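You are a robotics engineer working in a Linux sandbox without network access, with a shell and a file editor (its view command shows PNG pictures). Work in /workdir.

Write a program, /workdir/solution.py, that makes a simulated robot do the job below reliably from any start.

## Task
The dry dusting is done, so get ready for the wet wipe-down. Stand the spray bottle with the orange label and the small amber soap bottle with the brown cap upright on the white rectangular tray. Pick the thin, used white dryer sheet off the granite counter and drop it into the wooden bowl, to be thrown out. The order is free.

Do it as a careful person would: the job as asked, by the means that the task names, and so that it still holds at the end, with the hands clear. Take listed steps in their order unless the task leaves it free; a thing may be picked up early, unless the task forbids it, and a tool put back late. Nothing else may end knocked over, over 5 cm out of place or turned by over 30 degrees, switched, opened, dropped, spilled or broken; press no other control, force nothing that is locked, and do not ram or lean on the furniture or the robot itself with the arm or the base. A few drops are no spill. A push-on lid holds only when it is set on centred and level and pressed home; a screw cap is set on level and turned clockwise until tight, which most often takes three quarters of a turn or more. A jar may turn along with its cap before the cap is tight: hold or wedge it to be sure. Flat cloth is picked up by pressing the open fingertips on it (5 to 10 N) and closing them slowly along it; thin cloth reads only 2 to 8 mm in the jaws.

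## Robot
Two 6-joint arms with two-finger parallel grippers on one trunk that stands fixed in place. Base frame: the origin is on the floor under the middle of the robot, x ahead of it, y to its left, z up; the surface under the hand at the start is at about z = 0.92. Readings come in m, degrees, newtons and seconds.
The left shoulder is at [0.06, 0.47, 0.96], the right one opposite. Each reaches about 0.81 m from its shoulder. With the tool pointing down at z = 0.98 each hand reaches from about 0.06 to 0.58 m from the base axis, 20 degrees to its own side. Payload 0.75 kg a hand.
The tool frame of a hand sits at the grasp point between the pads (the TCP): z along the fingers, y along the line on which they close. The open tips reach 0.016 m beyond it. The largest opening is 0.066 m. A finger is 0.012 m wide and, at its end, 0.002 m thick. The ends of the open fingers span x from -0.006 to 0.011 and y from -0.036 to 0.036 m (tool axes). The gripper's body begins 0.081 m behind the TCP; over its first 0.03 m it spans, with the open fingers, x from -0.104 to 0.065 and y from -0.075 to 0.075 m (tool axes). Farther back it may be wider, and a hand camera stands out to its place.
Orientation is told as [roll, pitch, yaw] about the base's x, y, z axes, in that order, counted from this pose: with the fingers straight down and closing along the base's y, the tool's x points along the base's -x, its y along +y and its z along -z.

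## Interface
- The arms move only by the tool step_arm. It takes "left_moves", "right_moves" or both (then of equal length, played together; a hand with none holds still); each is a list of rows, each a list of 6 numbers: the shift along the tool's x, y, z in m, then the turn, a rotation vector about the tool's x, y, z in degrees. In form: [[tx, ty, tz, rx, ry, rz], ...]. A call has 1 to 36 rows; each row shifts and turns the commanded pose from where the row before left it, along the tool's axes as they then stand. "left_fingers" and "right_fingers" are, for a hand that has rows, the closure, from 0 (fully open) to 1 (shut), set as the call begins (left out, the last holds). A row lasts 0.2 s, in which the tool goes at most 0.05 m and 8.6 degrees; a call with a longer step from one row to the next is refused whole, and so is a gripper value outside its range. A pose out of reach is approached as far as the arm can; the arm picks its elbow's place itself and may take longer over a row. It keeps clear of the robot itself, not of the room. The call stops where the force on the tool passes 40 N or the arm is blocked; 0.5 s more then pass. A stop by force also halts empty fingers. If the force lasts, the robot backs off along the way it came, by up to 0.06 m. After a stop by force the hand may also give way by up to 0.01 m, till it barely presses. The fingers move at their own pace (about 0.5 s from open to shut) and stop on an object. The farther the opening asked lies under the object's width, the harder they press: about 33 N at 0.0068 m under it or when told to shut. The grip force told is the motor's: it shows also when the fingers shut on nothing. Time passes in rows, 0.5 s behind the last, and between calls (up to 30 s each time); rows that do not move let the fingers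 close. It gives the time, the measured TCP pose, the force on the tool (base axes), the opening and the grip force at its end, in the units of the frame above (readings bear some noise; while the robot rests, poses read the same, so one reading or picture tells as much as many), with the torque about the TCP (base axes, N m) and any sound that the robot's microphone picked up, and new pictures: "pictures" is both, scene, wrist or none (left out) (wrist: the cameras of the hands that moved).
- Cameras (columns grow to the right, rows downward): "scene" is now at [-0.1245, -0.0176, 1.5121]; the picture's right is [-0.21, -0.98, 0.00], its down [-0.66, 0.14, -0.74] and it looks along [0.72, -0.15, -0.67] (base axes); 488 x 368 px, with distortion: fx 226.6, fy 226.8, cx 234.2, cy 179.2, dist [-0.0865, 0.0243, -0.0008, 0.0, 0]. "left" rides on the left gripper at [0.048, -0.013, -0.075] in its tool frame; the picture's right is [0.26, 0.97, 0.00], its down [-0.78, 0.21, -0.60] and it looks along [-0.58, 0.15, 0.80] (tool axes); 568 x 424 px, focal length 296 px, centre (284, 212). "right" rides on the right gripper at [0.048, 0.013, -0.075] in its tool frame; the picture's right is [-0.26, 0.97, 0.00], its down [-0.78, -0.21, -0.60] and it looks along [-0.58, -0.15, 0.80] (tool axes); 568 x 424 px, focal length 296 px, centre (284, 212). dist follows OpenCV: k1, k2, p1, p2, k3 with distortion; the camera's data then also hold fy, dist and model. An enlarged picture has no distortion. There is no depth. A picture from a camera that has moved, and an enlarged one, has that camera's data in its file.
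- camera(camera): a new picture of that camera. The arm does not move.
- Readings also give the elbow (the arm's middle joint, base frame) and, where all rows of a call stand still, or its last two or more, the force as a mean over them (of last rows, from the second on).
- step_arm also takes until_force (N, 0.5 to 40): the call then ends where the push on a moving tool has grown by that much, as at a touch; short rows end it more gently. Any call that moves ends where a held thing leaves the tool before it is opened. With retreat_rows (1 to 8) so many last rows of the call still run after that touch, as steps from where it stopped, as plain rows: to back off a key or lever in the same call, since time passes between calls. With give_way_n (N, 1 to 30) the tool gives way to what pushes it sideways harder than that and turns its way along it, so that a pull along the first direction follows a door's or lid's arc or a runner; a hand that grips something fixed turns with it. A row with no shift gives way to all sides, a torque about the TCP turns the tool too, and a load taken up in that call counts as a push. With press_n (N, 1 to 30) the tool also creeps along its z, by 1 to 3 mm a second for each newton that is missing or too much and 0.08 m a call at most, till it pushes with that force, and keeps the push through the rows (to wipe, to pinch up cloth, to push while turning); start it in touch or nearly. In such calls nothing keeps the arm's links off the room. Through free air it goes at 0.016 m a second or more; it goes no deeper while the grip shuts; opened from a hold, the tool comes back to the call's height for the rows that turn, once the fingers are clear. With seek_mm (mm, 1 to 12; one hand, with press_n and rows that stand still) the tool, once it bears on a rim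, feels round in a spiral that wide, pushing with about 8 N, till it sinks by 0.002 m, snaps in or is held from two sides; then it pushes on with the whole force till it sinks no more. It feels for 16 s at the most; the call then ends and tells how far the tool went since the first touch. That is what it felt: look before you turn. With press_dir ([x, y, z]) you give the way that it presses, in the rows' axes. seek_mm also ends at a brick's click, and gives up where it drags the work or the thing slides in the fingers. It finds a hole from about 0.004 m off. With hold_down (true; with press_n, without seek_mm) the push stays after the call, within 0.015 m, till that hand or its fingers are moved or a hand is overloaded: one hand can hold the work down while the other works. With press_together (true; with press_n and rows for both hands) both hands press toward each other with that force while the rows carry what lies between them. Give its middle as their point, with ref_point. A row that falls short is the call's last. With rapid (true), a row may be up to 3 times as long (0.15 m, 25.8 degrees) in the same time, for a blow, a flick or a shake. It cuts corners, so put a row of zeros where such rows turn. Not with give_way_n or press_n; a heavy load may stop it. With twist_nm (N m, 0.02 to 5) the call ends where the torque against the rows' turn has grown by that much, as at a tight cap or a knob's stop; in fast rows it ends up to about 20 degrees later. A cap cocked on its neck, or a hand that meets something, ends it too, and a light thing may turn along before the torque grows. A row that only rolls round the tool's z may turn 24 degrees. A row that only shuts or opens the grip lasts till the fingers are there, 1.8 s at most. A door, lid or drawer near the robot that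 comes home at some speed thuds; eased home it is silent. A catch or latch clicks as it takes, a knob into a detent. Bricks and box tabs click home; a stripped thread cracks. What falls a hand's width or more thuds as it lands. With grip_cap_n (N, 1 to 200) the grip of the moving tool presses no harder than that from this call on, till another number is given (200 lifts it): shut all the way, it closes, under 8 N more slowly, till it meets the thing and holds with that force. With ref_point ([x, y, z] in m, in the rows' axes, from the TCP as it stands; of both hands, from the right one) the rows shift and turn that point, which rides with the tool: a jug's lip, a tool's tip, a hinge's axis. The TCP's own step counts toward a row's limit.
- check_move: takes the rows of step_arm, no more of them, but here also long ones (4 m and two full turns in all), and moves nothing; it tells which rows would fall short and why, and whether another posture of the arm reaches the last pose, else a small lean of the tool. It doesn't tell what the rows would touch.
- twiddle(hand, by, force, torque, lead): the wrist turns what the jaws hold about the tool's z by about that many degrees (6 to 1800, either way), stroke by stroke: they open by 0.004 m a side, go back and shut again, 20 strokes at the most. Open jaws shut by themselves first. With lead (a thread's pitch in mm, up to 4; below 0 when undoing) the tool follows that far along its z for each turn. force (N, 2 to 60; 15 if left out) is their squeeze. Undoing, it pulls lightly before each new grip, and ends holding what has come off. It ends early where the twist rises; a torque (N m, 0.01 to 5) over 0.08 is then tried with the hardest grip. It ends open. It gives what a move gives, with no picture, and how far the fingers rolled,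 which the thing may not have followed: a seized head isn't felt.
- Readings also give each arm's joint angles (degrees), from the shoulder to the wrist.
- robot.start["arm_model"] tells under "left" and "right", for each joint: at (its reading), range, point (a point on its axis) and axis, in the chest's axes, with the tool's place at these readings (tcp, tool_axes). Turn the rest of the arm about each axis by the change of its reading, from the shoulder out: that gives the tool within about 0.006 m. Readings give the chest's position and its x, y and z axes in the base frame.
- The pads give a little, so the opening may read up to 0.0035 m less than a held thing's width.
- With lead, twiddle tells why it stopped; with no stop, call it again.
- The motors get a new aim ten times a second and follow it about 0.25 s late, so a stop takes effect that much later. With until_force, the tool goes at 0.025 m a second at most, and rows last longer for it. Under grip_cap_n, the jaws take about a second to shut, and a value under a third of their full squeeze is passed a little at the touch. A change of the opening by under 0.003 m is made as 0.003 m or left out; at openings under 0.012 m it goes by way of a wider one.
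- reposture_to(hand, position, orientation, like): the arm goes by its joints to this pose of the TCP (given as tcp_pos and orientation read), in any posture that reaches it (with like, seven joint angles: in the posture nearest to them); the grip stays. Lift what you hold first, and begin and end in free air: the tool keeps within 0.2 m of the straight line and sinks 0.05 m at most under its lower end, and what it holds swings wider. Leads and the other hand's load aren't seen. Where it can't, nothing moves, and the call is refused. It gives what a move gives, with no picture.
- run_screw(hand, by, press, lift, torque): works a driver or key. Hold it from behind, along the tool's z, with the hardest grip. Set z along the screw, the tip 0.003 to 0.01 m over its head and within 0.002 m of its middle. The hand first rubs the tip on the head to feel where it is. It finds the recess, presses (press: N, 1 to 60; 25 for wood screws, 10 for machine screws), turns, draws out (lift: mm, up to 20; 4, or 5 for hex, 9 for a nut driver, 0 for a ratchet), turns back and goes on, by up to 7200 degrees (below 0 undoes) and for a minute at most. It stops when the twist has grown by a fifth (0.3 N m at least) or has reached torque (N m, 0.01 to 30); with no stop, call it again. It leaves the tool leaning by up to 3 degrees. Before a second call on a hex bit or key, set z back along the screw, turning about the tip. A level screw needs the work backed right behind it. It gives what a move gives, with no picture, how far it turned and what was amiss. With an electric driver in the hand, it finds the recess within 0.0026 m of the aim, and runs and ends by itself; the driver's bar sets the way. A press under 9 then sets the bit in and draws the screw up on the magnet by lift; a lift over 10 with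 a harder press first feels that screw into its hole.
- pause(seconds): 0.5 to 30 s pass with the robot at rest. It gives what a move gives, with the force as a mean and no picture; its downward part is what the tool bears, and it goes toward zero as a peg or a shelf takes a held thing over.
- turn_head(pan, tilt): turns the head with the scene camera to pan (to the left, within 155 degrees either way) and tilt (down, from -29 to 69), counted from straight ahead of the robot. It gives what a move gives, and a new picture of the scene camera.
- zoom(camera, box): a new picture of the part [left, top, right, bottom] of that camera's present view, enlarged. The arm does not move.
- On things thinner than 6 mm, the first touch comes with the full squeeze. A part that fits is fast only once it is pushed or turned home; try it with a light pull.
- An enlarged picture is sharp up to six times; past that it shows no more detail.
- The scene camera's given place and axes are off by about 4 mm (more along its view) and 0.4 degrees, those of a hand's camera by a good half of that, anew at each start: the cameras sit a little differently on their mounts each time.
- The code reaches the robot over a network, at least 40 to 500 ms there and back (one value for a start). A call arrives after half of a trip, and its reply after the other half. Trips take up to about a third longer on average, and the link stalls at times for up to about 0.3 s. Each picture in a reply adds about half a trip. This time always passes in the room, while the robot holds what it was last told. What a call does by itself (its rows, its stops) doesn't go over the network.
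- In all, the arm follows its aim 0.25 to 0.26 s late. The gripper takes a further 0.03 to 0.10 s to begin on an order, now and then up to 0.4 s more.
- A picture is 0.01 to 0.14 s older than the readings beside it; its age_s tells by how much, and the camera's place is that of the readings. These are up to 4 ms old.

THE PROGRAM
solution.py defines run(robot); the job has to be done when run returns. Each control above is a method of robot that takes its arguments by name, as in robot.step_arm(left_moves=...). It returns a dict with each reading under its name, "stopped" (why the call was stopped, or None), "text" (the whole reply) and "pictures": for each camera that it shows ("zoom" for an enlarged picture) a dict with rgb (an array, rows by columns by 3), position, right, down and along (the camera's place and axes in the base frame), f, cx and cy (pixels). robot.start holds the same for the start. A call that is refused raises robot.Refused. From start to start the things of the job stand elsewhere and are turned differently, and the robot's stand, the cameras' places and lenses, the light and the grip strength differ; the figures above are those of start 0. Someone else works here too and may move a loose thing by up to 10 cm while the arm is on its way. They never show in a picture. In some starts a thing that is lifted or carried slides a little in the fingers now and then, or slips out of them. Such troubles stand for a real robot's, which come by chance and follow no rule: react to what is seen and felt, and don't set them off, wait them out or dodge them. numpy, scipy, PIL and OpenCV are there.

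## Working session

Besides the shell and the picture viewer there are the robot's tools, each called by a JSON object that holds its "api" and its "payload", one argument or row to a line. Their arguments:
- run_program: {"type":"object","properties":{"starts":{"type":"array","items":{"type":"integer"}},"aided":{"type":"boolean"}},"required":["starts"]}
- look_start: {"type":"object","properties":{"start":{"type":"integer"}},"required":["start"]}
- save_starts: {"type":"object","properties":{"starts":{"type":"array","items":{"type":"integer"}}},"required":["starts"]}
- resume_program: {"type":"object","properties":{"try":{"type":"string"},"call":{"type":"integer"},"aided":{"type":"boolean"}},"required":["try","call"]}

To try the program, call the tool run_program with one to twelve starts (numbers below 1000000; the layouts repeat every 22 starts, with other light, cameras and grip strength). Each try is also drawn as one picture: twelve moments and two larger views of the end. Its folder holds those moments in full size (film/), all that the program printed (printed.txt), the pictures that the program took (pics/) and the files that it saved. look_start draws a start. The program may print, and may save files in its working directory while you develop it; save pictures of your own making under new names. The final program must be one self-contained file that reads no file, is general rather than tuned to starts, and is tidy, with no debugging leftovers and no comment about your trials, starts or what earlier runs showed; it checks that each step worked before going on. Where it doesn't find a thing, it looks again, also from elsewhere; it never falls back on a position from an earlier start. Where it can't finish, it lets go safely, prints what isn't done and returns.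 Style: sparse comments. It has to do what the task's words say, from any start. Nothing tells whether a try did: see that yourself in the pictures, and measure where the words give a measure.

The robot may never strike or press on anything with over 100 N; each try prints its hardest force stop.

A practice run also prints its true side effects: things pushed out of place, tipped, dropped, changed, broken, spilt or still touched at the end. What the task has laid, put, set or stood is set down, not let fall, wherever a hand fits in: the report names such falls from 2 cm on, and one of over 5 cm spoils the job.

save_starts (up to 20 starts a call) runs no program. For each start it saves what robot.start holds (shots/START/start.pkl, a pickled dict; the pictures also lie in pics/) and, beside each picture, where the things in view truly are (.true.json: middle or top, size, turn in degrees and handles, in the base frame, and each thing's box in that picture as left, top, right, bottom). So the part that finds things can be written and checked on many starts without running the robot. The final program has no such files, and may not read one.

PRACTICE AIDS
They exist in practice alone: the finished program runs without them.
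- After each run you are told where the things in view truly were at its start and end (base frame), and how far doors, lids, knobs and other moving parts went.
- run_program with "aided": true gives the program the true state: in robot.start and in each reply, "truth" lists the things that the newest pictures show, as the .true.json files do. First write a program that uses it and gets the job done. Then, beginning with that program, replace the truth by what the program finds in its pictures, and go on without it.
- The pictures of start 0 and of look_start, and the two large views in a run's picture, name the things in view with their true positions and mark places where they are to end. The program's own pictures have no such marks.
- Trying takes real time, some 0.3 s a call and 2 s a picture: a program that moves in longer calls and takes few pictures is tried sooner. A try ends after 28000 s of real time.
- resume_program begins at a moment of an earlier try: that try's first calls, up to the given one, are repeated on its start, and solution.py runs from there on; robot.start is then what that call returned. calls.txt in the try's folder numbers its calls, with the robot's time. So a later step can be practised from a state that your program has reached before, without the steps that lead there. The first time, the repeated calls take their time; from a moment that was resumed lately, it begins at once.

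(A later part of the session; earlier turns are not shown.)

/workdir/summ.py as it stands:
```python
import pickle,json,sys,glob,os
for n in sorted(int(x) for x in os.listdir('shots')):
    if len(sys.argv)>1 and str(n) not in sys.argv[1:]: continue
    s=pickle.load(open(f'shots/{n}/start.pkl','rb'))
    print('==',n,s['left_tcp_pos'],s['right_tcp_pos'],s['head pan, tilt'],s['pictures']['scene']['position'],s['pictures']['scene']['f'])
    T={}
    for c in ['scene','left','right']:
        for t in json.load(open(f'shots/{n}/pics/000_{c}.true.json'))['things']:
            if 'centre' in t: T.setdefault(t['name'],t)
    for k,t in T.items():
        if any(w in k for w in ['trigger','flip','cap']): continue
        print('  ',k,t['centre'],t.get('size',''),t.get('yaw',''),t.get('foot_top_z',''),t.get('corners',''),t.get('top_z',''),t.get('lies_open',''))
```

```bash
cd /workdir; python3 summ.py 12 13 14 15 16 17 18 19 20 21 | grep -v -e nozzle -e 'spray head' | cut -c1-150
python3 -c "
from PIL import Image
ims=[Image.open(f'shots/{n}/pics/000_scene.png') for n in range(12,22)]
W,H=ims[0].size
M=Image.new('RGB',(W*4,H*3))
for i,im in enumerate(ims): M.paste(im,((i%4)*W,(i//4)*H))
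M.save(f'pics/m2.png')
"
```

```text
== 12 [0.2777, 0.22, 1.1595] [0.3007, -0.4704, 1.1585] [21.0, 41.6] [-0.1278  0.0303  1.5131] 278.4
   surface spray bottle [0.39, 0.03, 1.011] [0.065, 0.062, 0.182] 180.0 [0.92, 1.102]   
   soap bottle [0.537, 0.097, 0.99] [0.052, 0.051, 0.141] -18.0 [0.92, 1.061]   
   used dryer sheet [0.421, 0.196, 0.925]    [[0.398, 0.302, 0.929], [0.363, 0.093, 0.928], [0.48, 0.099, 0.92], [0.468, 0.269, 0.929]] 0.955 0.62
   wooden bowl [0.468, 0.453, 0.946] [0.19, 0.185, 0.052] -86.0 [0.92, 0.972]   
   countertop bin [0.615, -0.405, 0.995] [0.138, 0.135, 0.15] 0.0 [0.92, 1.07]   
   decor riser [0.47, -0.1, 0.94] [0.26, 0.17, 0.04] 0.0 [0.92, 0.96]   
== 13 [0.2939, 0.1983, 1.1588] [0.3004, -0.4701, 1.1579] [9.1, 38.2] [-0.1209  0.0138  1.5183] 258.1
   surface spray bottle [0.34, -0.02, 1.011] [0.065, 0.062, 0.182] 180.0 [0.92, 1.102]   
   soap bottle [0.549, 0.113, 0.99] [0.052, 0.051, 0.141] -71.0 [0.92, 1.061]   
   used dryer sheet [0.371, 0.146, 0.925]    [[0.348, 0.252, 0.929], [0.313, 0.043, 0.928], [0.43, 0.049, 0.92], [0.418, 0.219, 0.929]] 0.955 0.62
   wooden bowl [0.384, 0.437, 0.946] [0.19, 0.185, 0.052] 89.0 [0.92, 0.972]   
   countertop bin [0.565, -0.455, 0.995] [0.138, 0.135, 0.15] 0.0 [0.92, 1.07]   
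   decor riser [0.42, -0.15, 0.94] [0.26, 0.17, 0.04] 0.0 [0.92, 0.96]   
   window spray bottle [0.598, 0.418, 1.032] [0.07, 0.066, 0.214] 4.0 [0.924, 1.141]   
   microfibre rag [0.664, 0.167, 0.927]    [[0.617, 0.238, 0.933], [0.598, 0.115, 0.934], [0.706, 0.091, 0.923], [0.729, 0.224, 0.923]] 0.942 0.26
   box flap [0.706, 0.328, 1.056]      
== 14 [0.2595, 0.1304, 1.1585] [0.2594, -0.1295, 1.158] [11.6, 52.5] [-0.1331  0.0152  1.4979] 229.2
   surface spray bottle [0.34, -0.07, 1.011] [0.065, 0.062, 0.182] 180.0 [0.92, 1.102]   
   soap bottle [0.543, 0.04, 0.99] [0.052, 0.051, 0.141] -68.0 [0.92, 1.061]   
   used dryer sheet [0.371, 0.096, 0.925]    [[0.348, 0.202, 0.929], [0.313, -0.007, 0.928], [0.43, -0.001, 0.92], [0.418, 0.169, 0.929]] 0.955 0.62
   wooden bowl [0.327, 0.349, 0.946] [0.19, 0.185, 0.052] -146.0 [0.92, 0.972]   
   decor riser [0.42, -0.2, 0.94] [0.26, 0.17, 0.04] 0.0 [0.92, 0.96]   
   window spray bottle [0.598, 0.368, 1.032] [0.07, 0.066, 0.214] 4.0 [0.924, 1.141]   
== 15 [0.2812, 0.2155, 1.1592] [0.3005, -0.4702, 1.1582] [19.3, 52.3] [-0.1356  0.0249  1.4982] 238.9
   surface spray bottle [0.34, 0.03, 1.011] [0.065, 0.062, 0.182] 180.0 [0.92, 1.102]   
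   soap bottle [0.531, 0.058, 0.99] [0.052, 0.051, 0.141] 115.0 [0.92, 1.061]   
   used dryer sheet [0.371, 0.196, 0.925]    [[0.348, 0.302, 0.929], [0.313, 0.093, 0.928], [0.43, 0.099, 0.92], [0.418, 0.269, 0.929]] 0.955 0.62
   wooden bowl [0.406, 0.53, 0.946] [0.19, 0.185, 0.052] 11.0 [0.92, 0.972]   
   countertop bin [0.565, -0.405, 0.995] [0.138, 0.135, 0.15] 0.0 [0.92, 1.07]   
   decor riser [0.42, -0.1, 0.94] [0.26, 0.17, 0.04] 0.0 [0.92, 0.96]   
   window spray bottle [0.598, 0.468, 1.032] [0.07, 0.066, 0.214] 4.0 [0.924, 1.141]   
== 16 [0.3004, 0.4707, 1.1793] [0.2576, -0.1348, 1.1818] [7.2, 45.4] [-0.1258  0.0102  1.5076] 218.6
   surface spray bottle [0.44, -0.17, 1.011] [0.065, 0.062, 0.182] 180.0 [0.92, 1.102]   
   soap bottle [0.636, -0.149, 0.99] [0.052, 0.051, 0.141] -42.0 [0.92, 1.061]   
   used dryer sheet [0.471, -0.004, 0.925]    [[0.448, 0.102, 0.929], [0.413, -0.107, 0.928], [0.53, -0.101, 0.92], [0.518, 0.069, 0.929]] 0.955 0.62
   wooden bowl [0.448, 0.296, 0.946] [0.19, 0.185, 0.052] -59.0 [0.92, 0.972]   
   decor riser [0.52, -0.3, 0.94] [0.26, 0.17, 0.04] 0.0 [0.92, 0.96]   
== 17 [0.3001, 0.4701, 1.1583] [0.3003, -0.1881, 1.1589] [3.9, 37.3] [-0.1194  0.006   1.5196] 284.8
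   surface spray bottle [0.44, -0.17, 1.011] [0.065, 0.062, 0.182] 180.0 [0.92, 1.102]   
   soap bottle [0.642, -0.094, 0.99] [0.052, 0.051, 0.141] -174.0 [0.92, 1.061]   
   used dryer sheet [0.471, -0.004, 0.925]    [[0.448, 0.102, 0.929], [0.413, -0.107, 0.928], [0.53, -0.101, 0.92], [0.518, 0.069, 0.929]] 0.955 0.62
   wooden bowl [0.479, 0.34, 0.946] [0.19, 0.185, 0.052] -88.0 [0.92, 0.972]   
   decor riser [0.52, -0.3, 0.94] [0.26, 0.17, 0.04] 0.0 [0.92, 0.96]   
== 18 [0.3007, 0.4704, 1.1583] [0.2715, -0.2269, 1.1593] [-2.1, 44.6] [-0.1245 -0.0031  1.5088] 227.7
   surface spray bottle [0.39, -0.22, 1.011] [0.065, 0.062, 0.182] 180.0 [0.92, 1.102]   
   soap bottle [0.663, -0.164, 0.99] [0.052, 0.051, 0.141] 148.0 [0.92, 1.061]   
   used dryer sheet [0.421, -0.054, 0.925]    [[0.398, 0.052, 0.929], [0.363, -0.157, 0.928], [0.48, -0.151, 0.92], [0.468, 0.019, 0.929]] 0.955 0.62
   wooden bowl [0.386, 0.281, 0.946] [0.19, 0.185, 0.052] 3.0 [0.92, 0.972]   
   decor riser [0.47, -0.35, 0.94] [0.26, 0.17, 0.04] 0.0 [0.92, 0.96]   
== 19 [0.2912, 0.2024, 1.1585] [0.3003, -0.4705, 1.1585] [13.5, 47.2] [-0.1288  0.0188  1.5051] 268.9
   surface spray bottle [0.34, 0.03, 1.011] [0.065, 0.062, 0.182] 180.0 [0.92, 1.102]   
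   soap bottle [0.516, 0.095, 0.99] [0.052, 0.051, 0.141] -90.0 [0.92, 1.061]   
   used dryer sheet [0.371, 0.196, 0.925]    [[0.348, 0.302, 0.929], [0.313, 0.093, 0.928], [0.43, 0.099, 0.92], [0.418, 0.269, 0.929]] 0.955 0.62
   wooden bowl [0.352, 0.459, 0.946] [0.19, 0.185, 0.052] 178.0 [0.92, 0.972]   
   countertop bin [0.565, -0.405, 0.995] [0.138, 0.135, 0.15] 0.0 [0.92, 1.07]   
   decor riser [0.42, -0.1, 0.94] [0.26, 0.17, 0.04] 0.0 [0.92, 0.96]   
   window spray bottle [0.598, 0.468, 1.032] [0.07, 0.066, 0.214] 4.0 [0.924, 1.141]   
   microfibre rag [0.664, 0.217, 0.927]    [[0.617, 0.288, 0.933], [0.598, 0.165, 0.934], [0.706, 0.141, 0.923], [0.729, 0.274, 0.923]] 0.942 0.26
== 20 [0.3009, 0.1877, 1.1585] [0.3006, -0.4701, 1.1585] [18.8, 53.0] [-0.1361  0.0242  1.4971] 275.7
   surface spray bottle [0.34, 0.03, 1.011] [0.065, 0.062, 0.182] 180.0 [0.92, 1.102]   
   soap bottle [0.49, 0.065, 0.99] [0.052, 0.051, 0.141] -103.0 [0.92, 1.061]   
   used dryer sheet [0.371, 0.196, 0.925]    [[0.348, 0.302, 0.929], [0.313, 0.093, 0.928], [0.43, 0.099, 0.92], [0.418, 0.269, 0.929]] 0.955 0.62
   wooden bowl [0.412, 0.491, 0.946] [0.19, 0.185, 0.052] -6.0 [0.92, 0.972]   
   countertop bin [0.565, -0.405, 0.995] [0.138, 0.135, 0.15] 0.0 [0.92, 1.07]   
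   decor riser [0.42, -0.1, 0.94] [0.26, 0.17, 0.04] 0.0 [0.92, 0.96]   
   microfibre rag [0.664, 0.217, 0.927]    [[0.617, 0.288, 0.933], [0.598, 0.165, 0.934], [0.706, 0.141, 0.923], [0.729, 0.274, 0.923]] 0.942 0.26
   window spray bottle [0.598, 0.468, 1.032] [0.07, 0.066, 0.214] 4.0 [0.924, 1.141]   
== 21 [0.3007, 0.4701, 1.1821] [0.2803, -0.2173, 1.1856] [-1.1, 50.5] [-1.2970e-01 -1.4000e-03  1.5005e+00] 266.2
   surface spray bottle [0.34, -0.17, 1.011] [0.065, 0.062, 0.182] 180.0 [0.92, 1.102]   
   soap bottle [0.539, -0.058, 0.99] [0.052, 0.051, 0.141] -144.0 [0.92, 1.061]   
   used dryer sheet [0.371, -0.004, 0.925]    [[0.348, 0.102, 0.929], [0.313, -0.107, 0.928], [0.43, -0.101, 0.92], [0.418, 0.069, 0.929]] 0.955 0.62
   wooden bowl [0.316, 0.226, 0.946] [0.19, 0.185, 0.052] 175.0 [0.92, 0.972]   
   decor riser [0.42, -0.3, 0.94] [0.26, 0.17, 0.04] 0.0 [0.92, 0.96]   
   window spray bottle [0.598, 0.268, 1.032] [0.07, 0.066, 0.214] 4.0 [0.924, 1.141]   
```

View /workdir/pics/m2.png

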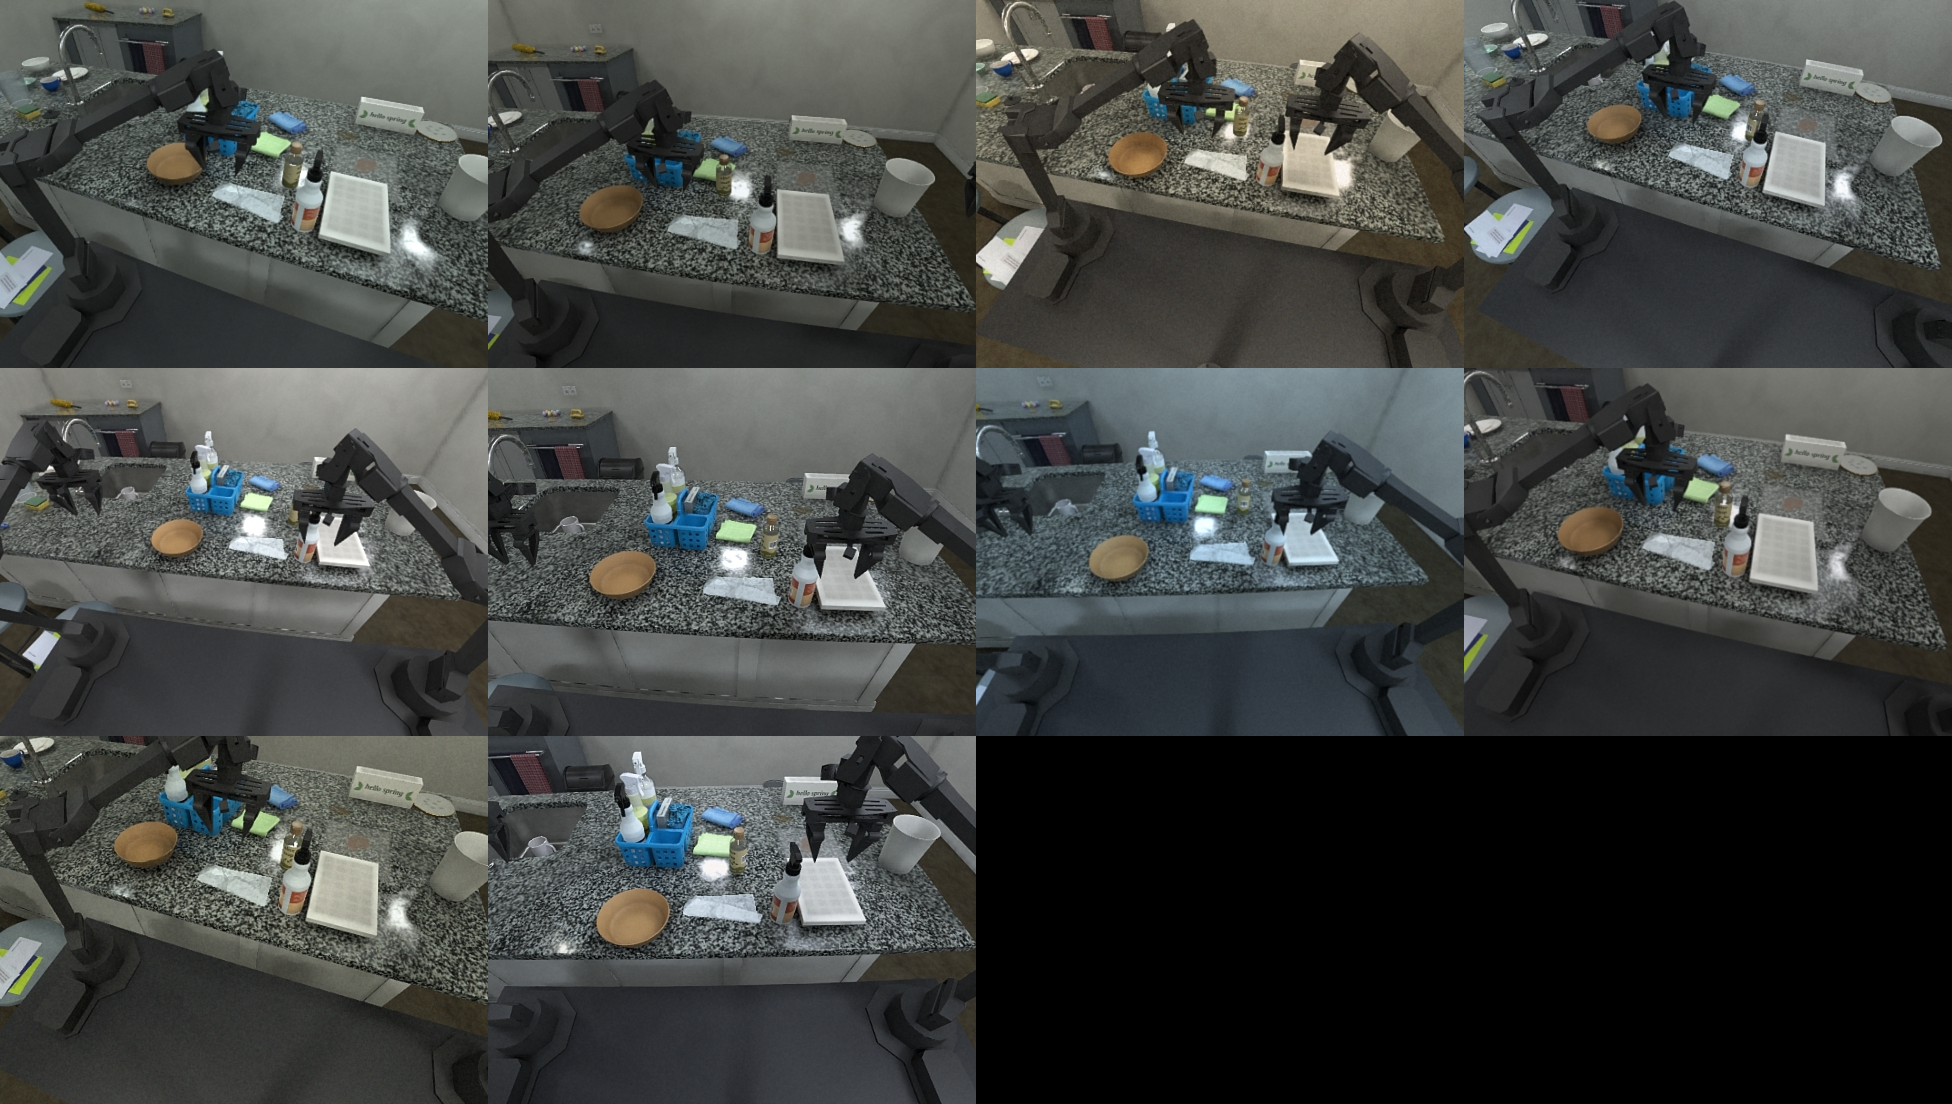

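```bash
mkdir -p /workdir/dev && cd /workdir && cat > dev/base0.py <<'E'
import numpy as np, pickle, cv2
from scipy.spatial.transform import Rotation as Rot
R0 = np.diag([-1., 1., -1.])
def pose_of(r, h):
    return np.array(r[h+'_tcp_pos'], float), Rot.from_euler('xyz', r[h+'_orientation'], degrees=True).as_matrix() @ R0
def tool(az, el):
    return Rot.from_euler('xyz', [0, -(90-el), az], degrees=True).as_matrix() @ R0
def rows_between(p, R, p1, R1, v=0.03, w=6):
    rv = Rot.from_matrix(R.T @ R1).as_rotvec()
    n = int(max(1, np.ceil(np.linalg.norm(p1-p)/v), np.ceil(np.degrees(np.linalg.norm(rv))/w)))
    out = []; dR = Rot.from_rotvec(rv/n).as_matrix()
    for i in range(n):
        out.append([float(x) for x in list(R.T @ (p1-p)/n) + list(np.degrees(rv/n))])
        R = R @ dR
    return out
class Bot:
    def __init__(s, robot):
        s.robot = robot; s.r = robot.start; s.log=[]
    def go(s, h, p1, R1, v=0.03, w=6, **k):
        p, R = pose_of(s.r, h); p1=np.array(p1,float)
        rows = rows_between(p, R, p1, R1, v, w)
        while rows:
            s.r = s.robot.step_arm(**{h+'_moves': rows[:36]}, **k); rows = rows[36:]
        p, R = pose_of(s.r, h)
        print('go', h, p1.round(3), 'err mm', ((p-p1)*1000).round(1), 'deg', np.degrees(Rot.from_matrix(R@R1.T).as_rotvec()).round(1), s.r['stopped'], 'F', s.r[h+'_wrist_force'], 'q', s.r[h+'_joint angles'], 't', s.r['time_s'])
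    def save(s, name, r):
        pickle.dump(dict(r), open(name+'.pkl','wb'))
E
cat dev/base0.py > solution.py; cat >> solution.py <<'E'
def box_of(pic, p, half):
    d = np.array(p) - pic['position']; z = d @ pic['along']
    u = pic['cx'] + pic['f'] * (d @ pic['right'])/z; v = pic['cy'] + pic['f'] * (d @ pic['down'])/z
    return [int(u-half*1.33), int(v-half), int(u+half*1.33), int(v+half)]
def run(robot):
    import os,time
    print(os.getcwd(), os.listdir('.'))
    b = Bot(robot)
    b.go('right', [0.25,-0.5,1.25], tool(0,60))
    b.go('right', [0.25,-0.5,1.25], tool(0,60))
    b.go('right', [0.25,-0.5,1.25], tool(0,60))
    print(b.r['text'])
    b.r = robot.step_arm(right_moves=[[0]*6]*2); print(b.r['right_tcp_pos'])
    b.r = robot.step_arm(right_moves=[[0]*6]*2); print(b.r['right_tcp_pos'])
    r = robot.turn_head(pan=-8, tilt=42); print(r['text']); print(r.keys())
    pic = r['pictures']['scene']; b.save('scene', r)
    for n,p,h in [('spray',[0.39,-0.22,1.03],40),('soap',[0.553,-0.05,1.0],30),('all',[0.45,-0.1,0.95],100),('sheet',[0.42,-0.05,0.93],35)]:
        r = robot.zoom(camera='scene', box=box_of(pic,p,h)); b.save('z_'+n, r)
        print(r['text'], {k:(v if k!='rgb' else v.shape) for k,v in r['pictures']['zoom'].items()})
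    print(robot.check_move(right_moves=[[0,0,0.8,0,0,0]]))
    for i,(az,el,d) in enumerate([(30,60,0.2),(30,45,0.15),(30,45,0.08),(80,60,0.15)]):
        R = tool(az,el); t=np.array([0.39,-0.22,1.09])
        p = t - d*np.array([np.cos(np.radians(az)),np.sin(np.radians(az)),0])
        b.go('right', p, R); b.go('right', p, R, pictures='wrist'); b.save(f'w{i}', b.r)
    b.go('right', [0.30,-0.40,1.2], tool(30,60))
    b.go('left', [0.42,0.10,1.12], tool(-45,60))
    b.go('left', [0.45,0.05,1.06], tool(-45,50)); b.go('left', [0.45,0.05,1.06], tool(-45,50), pictures='both'); b.save('l0', b.r)
    r = robot.turn_head(pan=0, tilt=42); pic = r['pictures']['scene']
    r = robot.zoom(camera='scene', box=box_of(pic,[0.40,0.10,1.12],55)); b.save('z_hand', r)
E
```

```text
(no output)
```

{"api": "run_program", "payload": {
  "starts": [0],
  "aided": true
}}

```text
start 0: the program ran to its end; ended at 28 s after 25 calls; force stops 0; side effects: none; picture: runs/003_start0/film.png
truly, at the start (base frame, m): surface spray bottle middle [0.39, -0.22, 1.011], turned 180.0 degrees; decor riser top [0.47, -0.35, 0.959], turned 0.0 degrees; soap bottle middle [0.553, -0.05, 0.99], turned 75.0 degrees; used dryer sheet middle [0.421, -0.054, 0.925], its own corners [[0.389, -0.168, 0.933], [0.48, -0.151, 0.92], [0.442, 0.027, 0.955], [0.461, 0.018, 0.932]], 62% lying open; wooden bowl middle [0.42, 0.177, 0.946], turned 12.0 degrees; surface spray head middle [0.396, -0.22, 1.039], turned 180.0 degrees; surface spray trigger middle [0.418, -0.22, 1.103], turned to -0.0 degrees (shut 0.0, open 17.0); surface spray nozzle middle [0.431, -0.22, 1.131], turned to -0.0 degrees (shut -90.0, open 0.0); decor riser middle [0.47, -0.35, 0.94], turned 0.0 degrees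; flip lid middle [0.553, -0.05, 1.067], turned to -0.0 degrees (shut 0.0, open 150.0); cap middle [0.553, -0.05, 1.055], turned 75.0 degrees; window spray nozzle middle [0.596, 0.214, 1.166], turned to -0.0 degrees (shut -90.0, open 0.0); window spray trigger middle [0.611, 0.215, 1.137], turned to -0.0 degrees (shut 0.0, open 17.0); window spray head middle [0.64, 0.217, 1.061], turned 4.0 degrees
truly, at the end (base frame, m): surface spray bottle middle [0.39, -0.22, 1.011], turned 180.0 degrees; decor riser top [0.47, -0.35, 0.959], turned 0.0 degrees; soap bottle middle [0.553, -0.05, 0.99], turned 75.0 degrees; used dryer sheet middle [0.421, -0.054, 0.925], its own corners [[0.389, -0.168, 0.933], [0.48, -0.151, 0.92], [0.442, 0.027, 0.955], [0.461, 0.018, 0.932]], 62% lying open; wooden bowl middle [0.42, 0.177, 0.946], turned 12.0 degrees; cap middle [0.553, -0.05, 1.055], turned 75.0 degrees; flip lid middle [0.553, -0.05, 1.067], turned to -0.0 degrees (shut 0.0, open 150.0); surface spray head middle [0.396, -0.22, 1.039], turned 180.0 degrees; surface spray nozzle middle [0.431, -0.22, 1.131], turned to -0.0 degrees (shut -90.0, open 0.0); window spray trigger middle [0.611, 0.215, 1.137], turned to -0.0 degrees (shut 0.0, open 17.0); window spray nozzle middle [0.596, 0.214, 1.166], turned to -0.0 degrees (shut -90.0, open 0.0); window spray bottle middle [0.648, 0.218, 1.032], turned 4.0 degrees; window spray head middle [0.64, 0.217, 1.061], turned 4.0 degrees; cleaning caddy middle [0.721, 0.157, 1.002], turned -6.0 degrees; decor riser middle [0.47, -0.35, 0.94], turned 0.0 degrees; microfibre rag middle [0.714, -0.033, 0.927], its own corners [[0.787, -0.001, 0.933], [0.772, 0.024, 0.928], [0.779, 0.024, 0.923], [0.778, 0.011, 0.935]], 26% lying open
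truly, parts that move: surface spray trigger turns from 0 (shut) to 17 (open) degrees: -0 at the start, -0 to -0 on the way, -0 at the end; surface spray nozzle turns from -90 (shut) to 0 (open) degrees: -0 at the start, -0 to -0 on the way, -0 at the end; flip lid turns from 0 (shut) to 150 (open) degrees: -0 at the start, -0 to -0 on the way, -0 at the end; window spray nozzle turns from -90 (shut) to 0 (open) degrees: -0 at the start, -0 to -0 on the way, -0 at the end; window spray trigger turns from 0 (shut) to 17 (open) degrees: -0 at the start, -0 to -0 on the way, -0 at the end; degreaser spray nozzle turns from -90 (shut) to 0 (open) degrees: -90 at the start, -90 to -90 on the way, -90 at the end
, 1.166], 'handles': [[0.595, 0.214, 1.166]], 'moves': 'turns', 'axis': [-1.0, -0.07, -0.06], 'pivot': [0.596, 0.214, 1.166], 'now': -0.0, 'shut_open': [-90.0, 0.0]}, {'name': 'window spray trigger', 'centre': [0.611, 0.215, 1.137], 'handles': [[0.608, 0.215, 1.129]], 'moves': 'turns', 'axis': [0.07, -1.0, 0.0], 'pivot': [0.613, 0.215, 1.163], 'now': -0.0, 'shut_open': [0.0, 17.0]}, {'name': 'decor riser', 'centre': [0.47, -0.35, 0.94], 'size': [0.26, 0.17, 0.04], 'yaw': 0.0, 'tilt': 0, 'foot_top_z': [0.92, 0.96]}, {'name': 'window spray head', 'centre': [0.64, 0.217, 1.061], 'size': [0.063, 0.034, 0.243], 'yaw': 4.0, 'tilt': 4, 'foot_top_z': [0.937, 1.184]}], 'pictures': {}}
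go right [ 0.217 -0.32   1.09 ] err mm [ 0.4 -2.1  3.9] deg [-0.3 -1.1 -0.2] None F [0.6, -2.9, 7.9] q [56.0, -46.1, 0.0, 125.6, -14.4, 73.2, 26.8] t 10.8
go right [ 0.217 -0.32   1.09 ] err mm [0.5 0.4 0.9] deg [-0.2 -0.2  0.1] None F [-3.8, 0.2, 7.7] q [55.0, -45.6, 0.0, 125.8, -12.9, 72.7, 25.5] t 11.7
go right [ 0.26  -0.295  1.09 ] err mm [-1.6  0.9 -1.1] deg [0.3 0.5 0.3] None F [-2.4, -0.5, 7.3] q [53.3, -44.9, 0.0, 131.7, -19.8, 52.5, 29.4] t 12.9
go right [ 0.26  -0.295  1.09 ] err mm [ 1.5  0.1 -0.8] deg [-0.2 -0.3 -0.3] None F [1.3, -3.3, 3.0] q [53.5, -44.6, 0.0, 131.8, -21.5, 52.3, 30.6] t 13.7
go right [ 0.321 -0.26   1.09 ] err mm [-2.8 -1.5 -6.6] deg [-1.   0.8 -0.2] None F [-8.5, -6.0, -6.7] q [45.6, -30.8, 0.0, 124.8, -16.0, 44.6, 22.7] t 14.9
go right [ 0.321 -0.26   1.09 ] err mm [ 1.   0.8 -1.2] deg [-0.1  0.1  0.3] None F [-7.9, -4.0, -7.6] q [44.9, -30.6, 0.0, 124.0, -15.0, 43.7, 21.4] t 15.8
go right [ 0.364 -0.368  1.09 ] err mm [0.1 1.6 2.7] deg [ 1.  -0.4 -0.4] None F [-11.2, 1.0, -8.6] q [0.5, -14.1, 0.0, 104.4, 30.5, 83.9, -80.9] t 18.3
go right [ 0.364 -0.368  1.09 ] err mm [ 0.3 -1.   0.2] deg [0.2 0.1 0.2] None F [-11.8, 0.8, -9.1] q [0.5, -13.6, 0.0, 104.1, 29.8, 84.5, -81.3] t 19.1
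go right [ 0.3 -0.4  1.2] err mm [ 5.5  0.6 -5.3] deg [-0.5  0.9  0.1] None F [1.5, -1.1, -9.1] q [7.8, -32.3, 0.0, 97.9, 10.6, 87.4, -20.3] t 21.6
go left [0.42 0.1  1.12] err mm [-1.5  3.5 -4. ] deg [0.9 0.4 0.3] None F [-11.4, 14.1, -9.6] q [46.0, 11.8, 0.0, 68.8, -1.1, 70.4, 1.3] t 25.0
go left [0.45 0.05 1.06] err mm [ 2.8 -2.2  7.1] deg [-0.5 -0.7 -0.1] None F [2.1, -2.8, 7.4] q [47.7, 17.4, 0.0, 74.5, -2.4, 47.4, 3.4] t 26.2
go left [0.45 0.05 1.06] err mm [ 1.4 -2.   0.2] deg [-0.2 -0.2 -0.1] None F [2.3, -1.6, 7.5] q [47.7, 17.4, 0.0, 75.6, -2.3, 46.8, 3.6] t 27.0
```

```bash
cd /workdir/runs/003_start0; ls . pics film; grep -v "^truth" printed.txt | cut -c1-330 | grep -v -e "^left_" -e "^right_" -e "^chest" | head -50; cat calls.txt | cut -c1-150 | head -30
```

```text
.:
calls.txt
film
film.png
l0.pkl
pics
printed.txt
scene.pkl
solution.py
w0.pkl
w1.pkl
w2.pkl
w3.pkl
z_all.pkl
z_hand.pkl
z_sheet.pkl
z_soap.pkl
z_spray.pkl

film:
00_0s.png
01_5s.png
02_5s.png
03_8s.png
04_13s.png
05_18s.png
06_18s.png
07_25s.png
08_27s.png
09_28s.png
10_28s.png
11_28s.png

pics:
000_left.json
000_left.png
000_right.json
000_right.png
000_scene.json
000_scene.png
007_scene.json
007_scene.png
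008_zoom.json
008_zoom.png
009_zoom.json
009_zoom.png
010_zoom.json
010_zoom.png
011_zoom.json
011_zoom.png
014_right.json
014_right.png
017_right.json
017_right.png
019_right.json
019_right.png
022_right.json
022_right.png
027_left.json
027_left.png
027_scene.json
027_scene.png
028_scene.json
028_scene.png
029_zoom.json
029_zoom.png
/workdir/runs/003_start0 ['.link', 'solution.py', 'printed.txt', 'pics']
go right [ 0.25 -0.5   1.25] err mm [-0.1 -2.5 -3.8] deg [0.9 0.6 0.1] None F [3.3, 0.2, -2.5] q [-21.1, -37.7, 0.0, 89.3, 11.2, 100.8, -16.2] t 2.5
go right [ 0.25 -0.5   1.25] err mm [-0.5  0.1 -1.7] deg [0.3 0.4 0.2] None F [-0.8, -3.1, -8.3] q [-18.9, -37.9, 0.0, 88.9, 9.7, 100.7, -14.8] t 3.5
go right [ 0.25 -0.5   1.25] err mm [-0.5 -0.3  0.5] deg [-0.2  0.1 -0.3] None F [-0.4, -2.9, -8.4] q [-18.0, -37.9, 0.0, 88.5, 8.8, 100.5, -14.0] t 4.4
time_s: 4.4
right joints allow a turn about the tool's z of: [190.0, -160.0]
head pan, tilt: [-12.1, 42.3]
[0.2502, -0.5004, 1.2513]
[0.2502, -0.5004, 1.2515]
time_s: 7.5
head pan, tilt: [-8.0, 41.9]
dict_keys(['stopped', 'text', 'time_s', 'left_tcp_pos', 'left_orientation', 'left_wrist_force', 'left_ft_torque', 'left_grip_width', 'left_grasp_force', 'left_joint angles', 'left_elbow', 'right_tcp_pos', 'right_orientation', 'right_wrist_force', 'right_ft_torque', 'right_grip_width', 'right_grasp_force', 'right_joint angles', '
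4.53 times; it has an f, cx and cy of its own {'position': array([-0.1232, -0.0118,  1.5127]), 'right': array([-0.139 , -0.9903,  0.    ]), 'down': array([-0.6615,  0.0929, -0.7442]), 'along': array([ 0.7369, -0.1035, -0.668 ]), 'f': 1026.2, 'cx': 50.9, 'cy': 186.8, 'age_s': 0.107, 'rgb': (372, 488, 3)}
6.06 times; it has an f, cx and cy of its own {'position': array([-0.1232, -0.0118,  1.5127]), 'right': array([-0.139 , -0.9903,  0.    ]), 'down': array([-0.6615,  0.0929, -0.7442]), 'along': array([ 0.7369, -0.1035, -0.668 ]), 'f': 1372.2, 'cx': 337.2, 'cy': 303.3, 'age_s': 0.114, 'rgb': (372, 488, 3)}
1.75 times; it has an f, cx and cy of its own {'position': array([-0.1232, -0.0118,  1.5127]), 'right': array([-0.139 , -0.9903,  0.    ]), 'down': array([-0.6615,  0.0929, -0.7442]), 'along': array([ 0.7369, -0.1035, -0.668 ]), 'f': 396.7, 'cx': 240.5, 'cy': 169.2, 'age_s': 0.12, 'rgb': (372, 488, 3)}
5.20 times; it has an f, cx and cy of its own {'position': array([-0.1232, -0.0118,  1.5127]), 'right': array([-0.139 , -0.9903,  0.    ]), 'down': array([-0.6615,  0.0929, -0.7442]), 'along': array([ 0.7369, -0.1035, -0.668 ]), 'f': 1178.3, 'cx': 305.7, 'cy': 81.9, 'age_s': 0.117, 'rgb': (372, 488, 3)}
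{'stopped': None, 'text': 'right hand would fall short: row 1 (row 1: joint 2 at its end (1 is at the shoulder); short by 0.03 m and 0.0 degrees; no clear posture reaches the last pose from here)', 'right hand would fall short': 'row 1 (row 1: joint 2 at its end (1 is at the shoulder); short by 0.03 m and 0.0 degrees; no clear p
go right [ 0.217 -0.32   1.09 ] err mm [ 0.4 -2.1  3.9] deg [-0.3 -1.1 -0.2] None F [0.6, -2.9, 7.9] q [56.0, -46.1, 0.0, 125.6, -14.4, 73.2, 26.8] t 10.8
go right [ 0.217 -0.32   1.09 ] err mm [0.5 0.4 0.9] deg [-0.2 -0.2  0.1] None F [-3.8, 0.2, 7.7] q [55.0, -45.6, 0.0, 125.8, -12.9, 72.7, 25.5] t 11.7
go right [ 0.26  -0.295  1.09 ] err mm [-1.6  0.9 -1.1] deg [0.3 0.5 0.3] None F [-2.4, -0.5, 7.3] q [53.3, -44.9, 0.0, 131.7, -19.8, 52.5, 29.4] t 12.9
go right [ 0.26  -0.295  1.09 ] err mm [ 1.5  0.1 -0.8] deg [-0.2 -0.3 -0.3] None F [1.3, -3.3, 3.0] q [53.5, -44.6, 0.0, 131.8, -21.5, 52.3, 30.6] t 13.7
go right [ 0.321 -0.26   1.09 ] err mm [-2.8 -1.5 -6.6] deg [-1.   0.8 -0.2] None F [-8.5, -6.0, -6.7] q [45.6, -30.8, 0.0, 124.8, -16.0, 44.6, 22.7] t 14.9
go right [ 0.321 -0.26   1.09 ] err mm [ 1.   0.8 -1.2] deg [-0.1  0.1  0.3] None F [-7.9, -4.0, -7.6] q [44.9, -30.6, 0.0, 124.0, -15.0, 43.7, 21.4] t 15.8
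go right [ 0.364 -0.368  1.09 ] err mm [0.1 1.6 2.7] deg [ 1.  -0.4 -0.4] None F [-11.2, 1.0, -8.6] q [0.5, -14.1, 0.0, 104.4, 30.5, 83.9, -80.9] t 18.3
go right [ 0.364 -0.368  1.09 ] err mm [ 0.3 -1.   0.2] deg [0.2 0.1 0.2] None F [-11.8, 0.8, -9.1] q [0.5, -13.6, 0.0, 104.1, 29.8, 84.5, -81.3] t 19.1
go right [ 0.3 -0.4  1.2] err mm [ 5.5  0.6 -5.3] deg [-0.5  0.9  0.1] None F [1.5, -1.1, -9.1] q [7.8, -32.3, 0.0, 97.9, 10.6, 87.4, -20.3] t 21.6
go left [0.42 0.1  1.12] err mm [-1.5  3.5 -4. ] deg [0.9 0.4 0.3] None F [-11.4, 14.1, -9.6] q [46.0, 11.8, 0.0, 68.8, -1.1, 70.4, 1.3] t 25.0
go left [0.45 0.05 1.06] err mm [ 2.8 -2.2  7.1] deg [-0.5 -0.7 -0.1] None F [2.1, -2.8, 7.4] q [47.7, 17.4, 0.0, 74.5, -2.4, 47.4, 3.4] t 26.2
go left [0.45 0.05 1.06] err mm [ 1.4 -2.   0.2] deg [-0.2 -0.2 -0.1] None F [2.3, -1.6, 7.5] q [47.7, 17.4, 0.0, 75.6, -2.3, 46.8, 3.6] t 27.0
1 2.5 s step_arm
2 3.5 s step_arm
3 4.4 s step_arm
4 5.4 s step_arm
5 6.4 s step_arm
6 7.5 s turn_head
7 7.7 s zoom
8 7.8 s zoom
9 8.0 s zoom
10 8.1 s zoom
11 8.2 s check_move
12 10.8 s step_arm
13 11.7 s step_arm
14 12.9 s step_arm
15 13.7 s step_arm
16 14.9 s step_arm
17 15.8 s step_arm
18 18.3 s step_arm
19 19.1 s step_arm
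20 21.6 s step_arm
21 25.0 s step_arm
22 26.2 s step_arm
23 27.0 s step_arm
24 28.3 s turn_head
25 28.4 s zoom
```

```bash
cd /workdir; cat > dev/mont.py <<'E'
import sys
from PIL import Image
out,cols,scale=sys.argv[1],int(sys.argv[2]),float(sys.argv[3])
ims=[Image.open(f).convert('RGB') for f in sys.argv[4:]]
ims=[i.resize((int(i.width*scale),int(i.height*scale)),Image.LANCZOS) if scale!=1 else i for i in ims]
W=max(i.width for i in ims);H=max(i.height for i in ims)
M=Image.new('RGB',(W*cols,H*((len(ims)+cols-1)//cols)))
for i,im in enumerate(ims): M.paste(im,((i%cols)*W,(i//cols)*H))
M.save(out)
E
P=runs/003_start0/pics; python3 dev/mont.py pics/a.png 3 1 $P/*zoom.png $P/027_left.png;  python3 dev/mont.py pics/b.png 2 1 $P/014_right.png $P/017_right.png $P/019_right.png $P/022_right.png
```

```text
(no output)
```

View /workdir/pics/a.png

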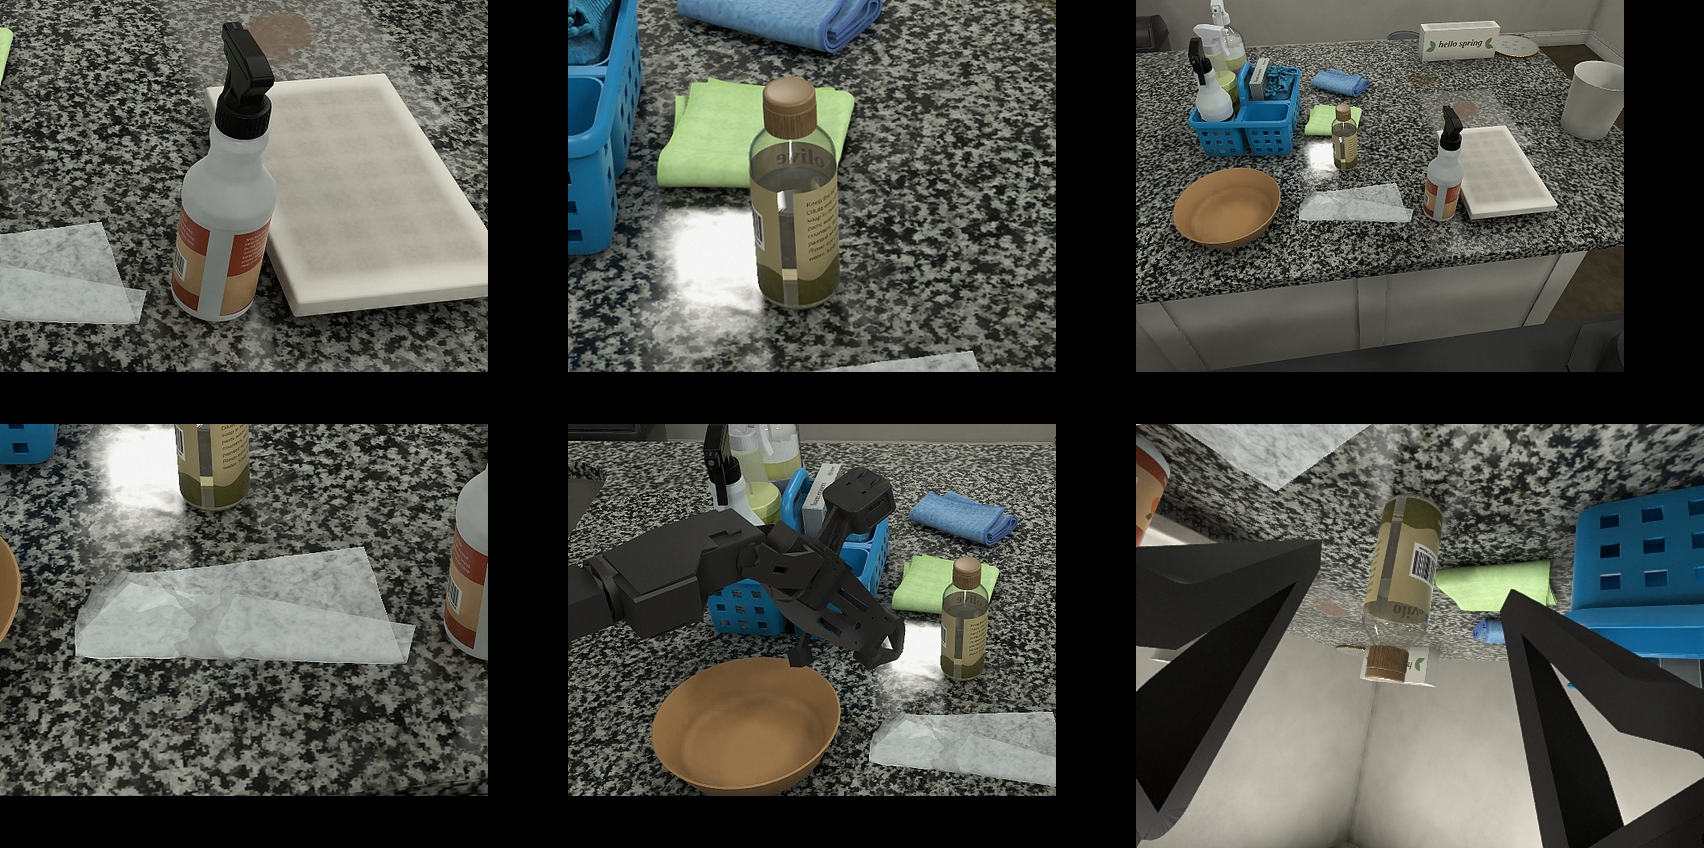

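View /workdir/pics/b.png

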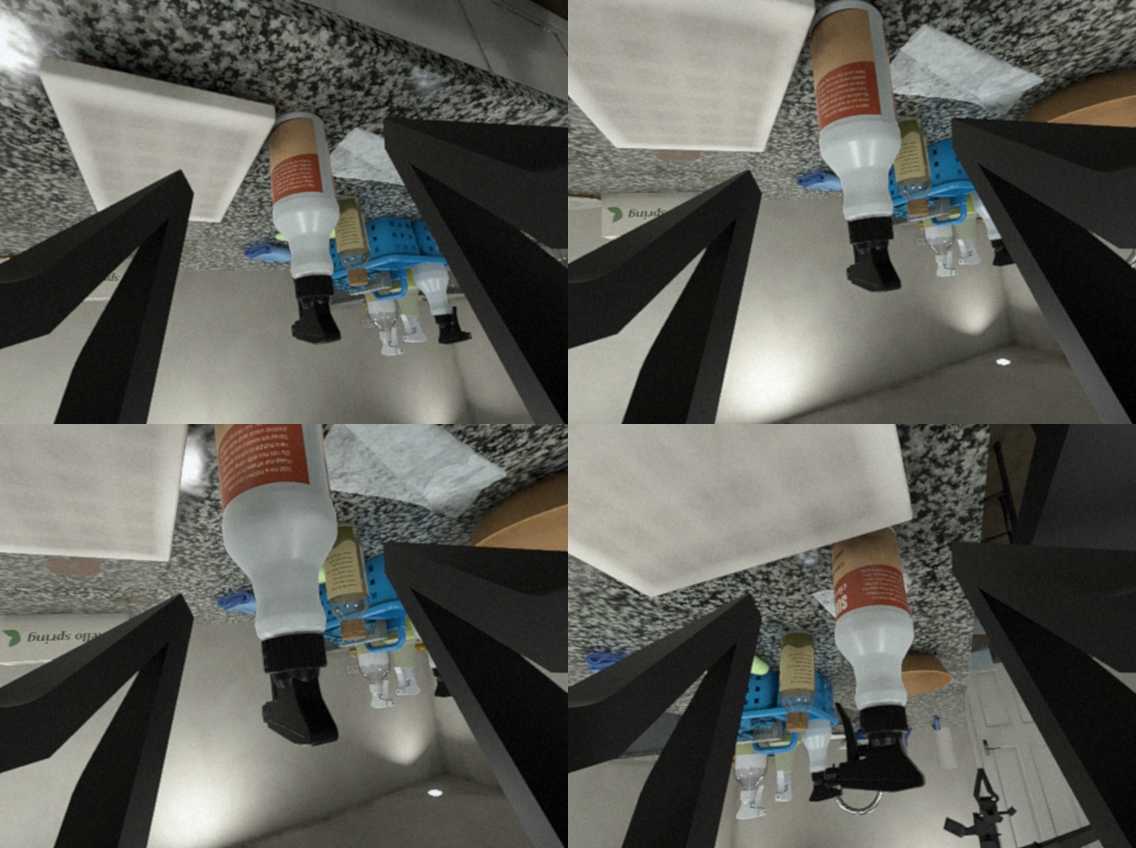

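```bash
cd /workdir; cat > dev/t1.py <<'E'
import pickle,numpy as np,cv2
D='runs/003_start0/'
def proj(pic,P):
    d=np.asarray(P,float)-pic['position']; z=d@pic['along']
    return np.stack([pic['cx']+pic['f']*(d@pic['right'])/z, pic['cy']+pic['f']*(d@pic['down'])/z],-1)
ims=[]
for n,c in [('z_spray','zoom'),('z_soap','zoom'),('w1','right'),('w2','right'),('w3','right'),('l0','left')]:
    r=pickle.load(open(D+n+'.pkl','rb')); pic=r['pictures'][c]; im=pic['rgb'].copy()
    pts=[[0.39,-0.22,z] for z in (0.92,1.06,1.102,1.143)]+[[0.553,-0.05,z] for z in (0.92,1.046,1.064)]+[[0.47+a*.13,-0.35+b*.085,0.96] for a in(-1,1) for b in (-1,1)]+[[0.431,-0.22,1.131]]
    for u,v in proj(pic,pts):
        if abs(u)<2000 and abs(v)<2000: cv2.drawMarker(im,(int(round(u)),int(round(v))),(255,0,255),cv2.MARKER_CROSS,9,1)
    o=np.zeros((424,568,3),np.uint8); o[:im.shape[0],:im.shape[1]]=im; ims.append(o)
M=np.vstack([np.hstack(ims[:3]),np.hstack(ims[3:])]); cv2.imwrite('pics/a.png',M[...,::-1])
E
python3 dev/t1.py
```

```text
(no output)
```

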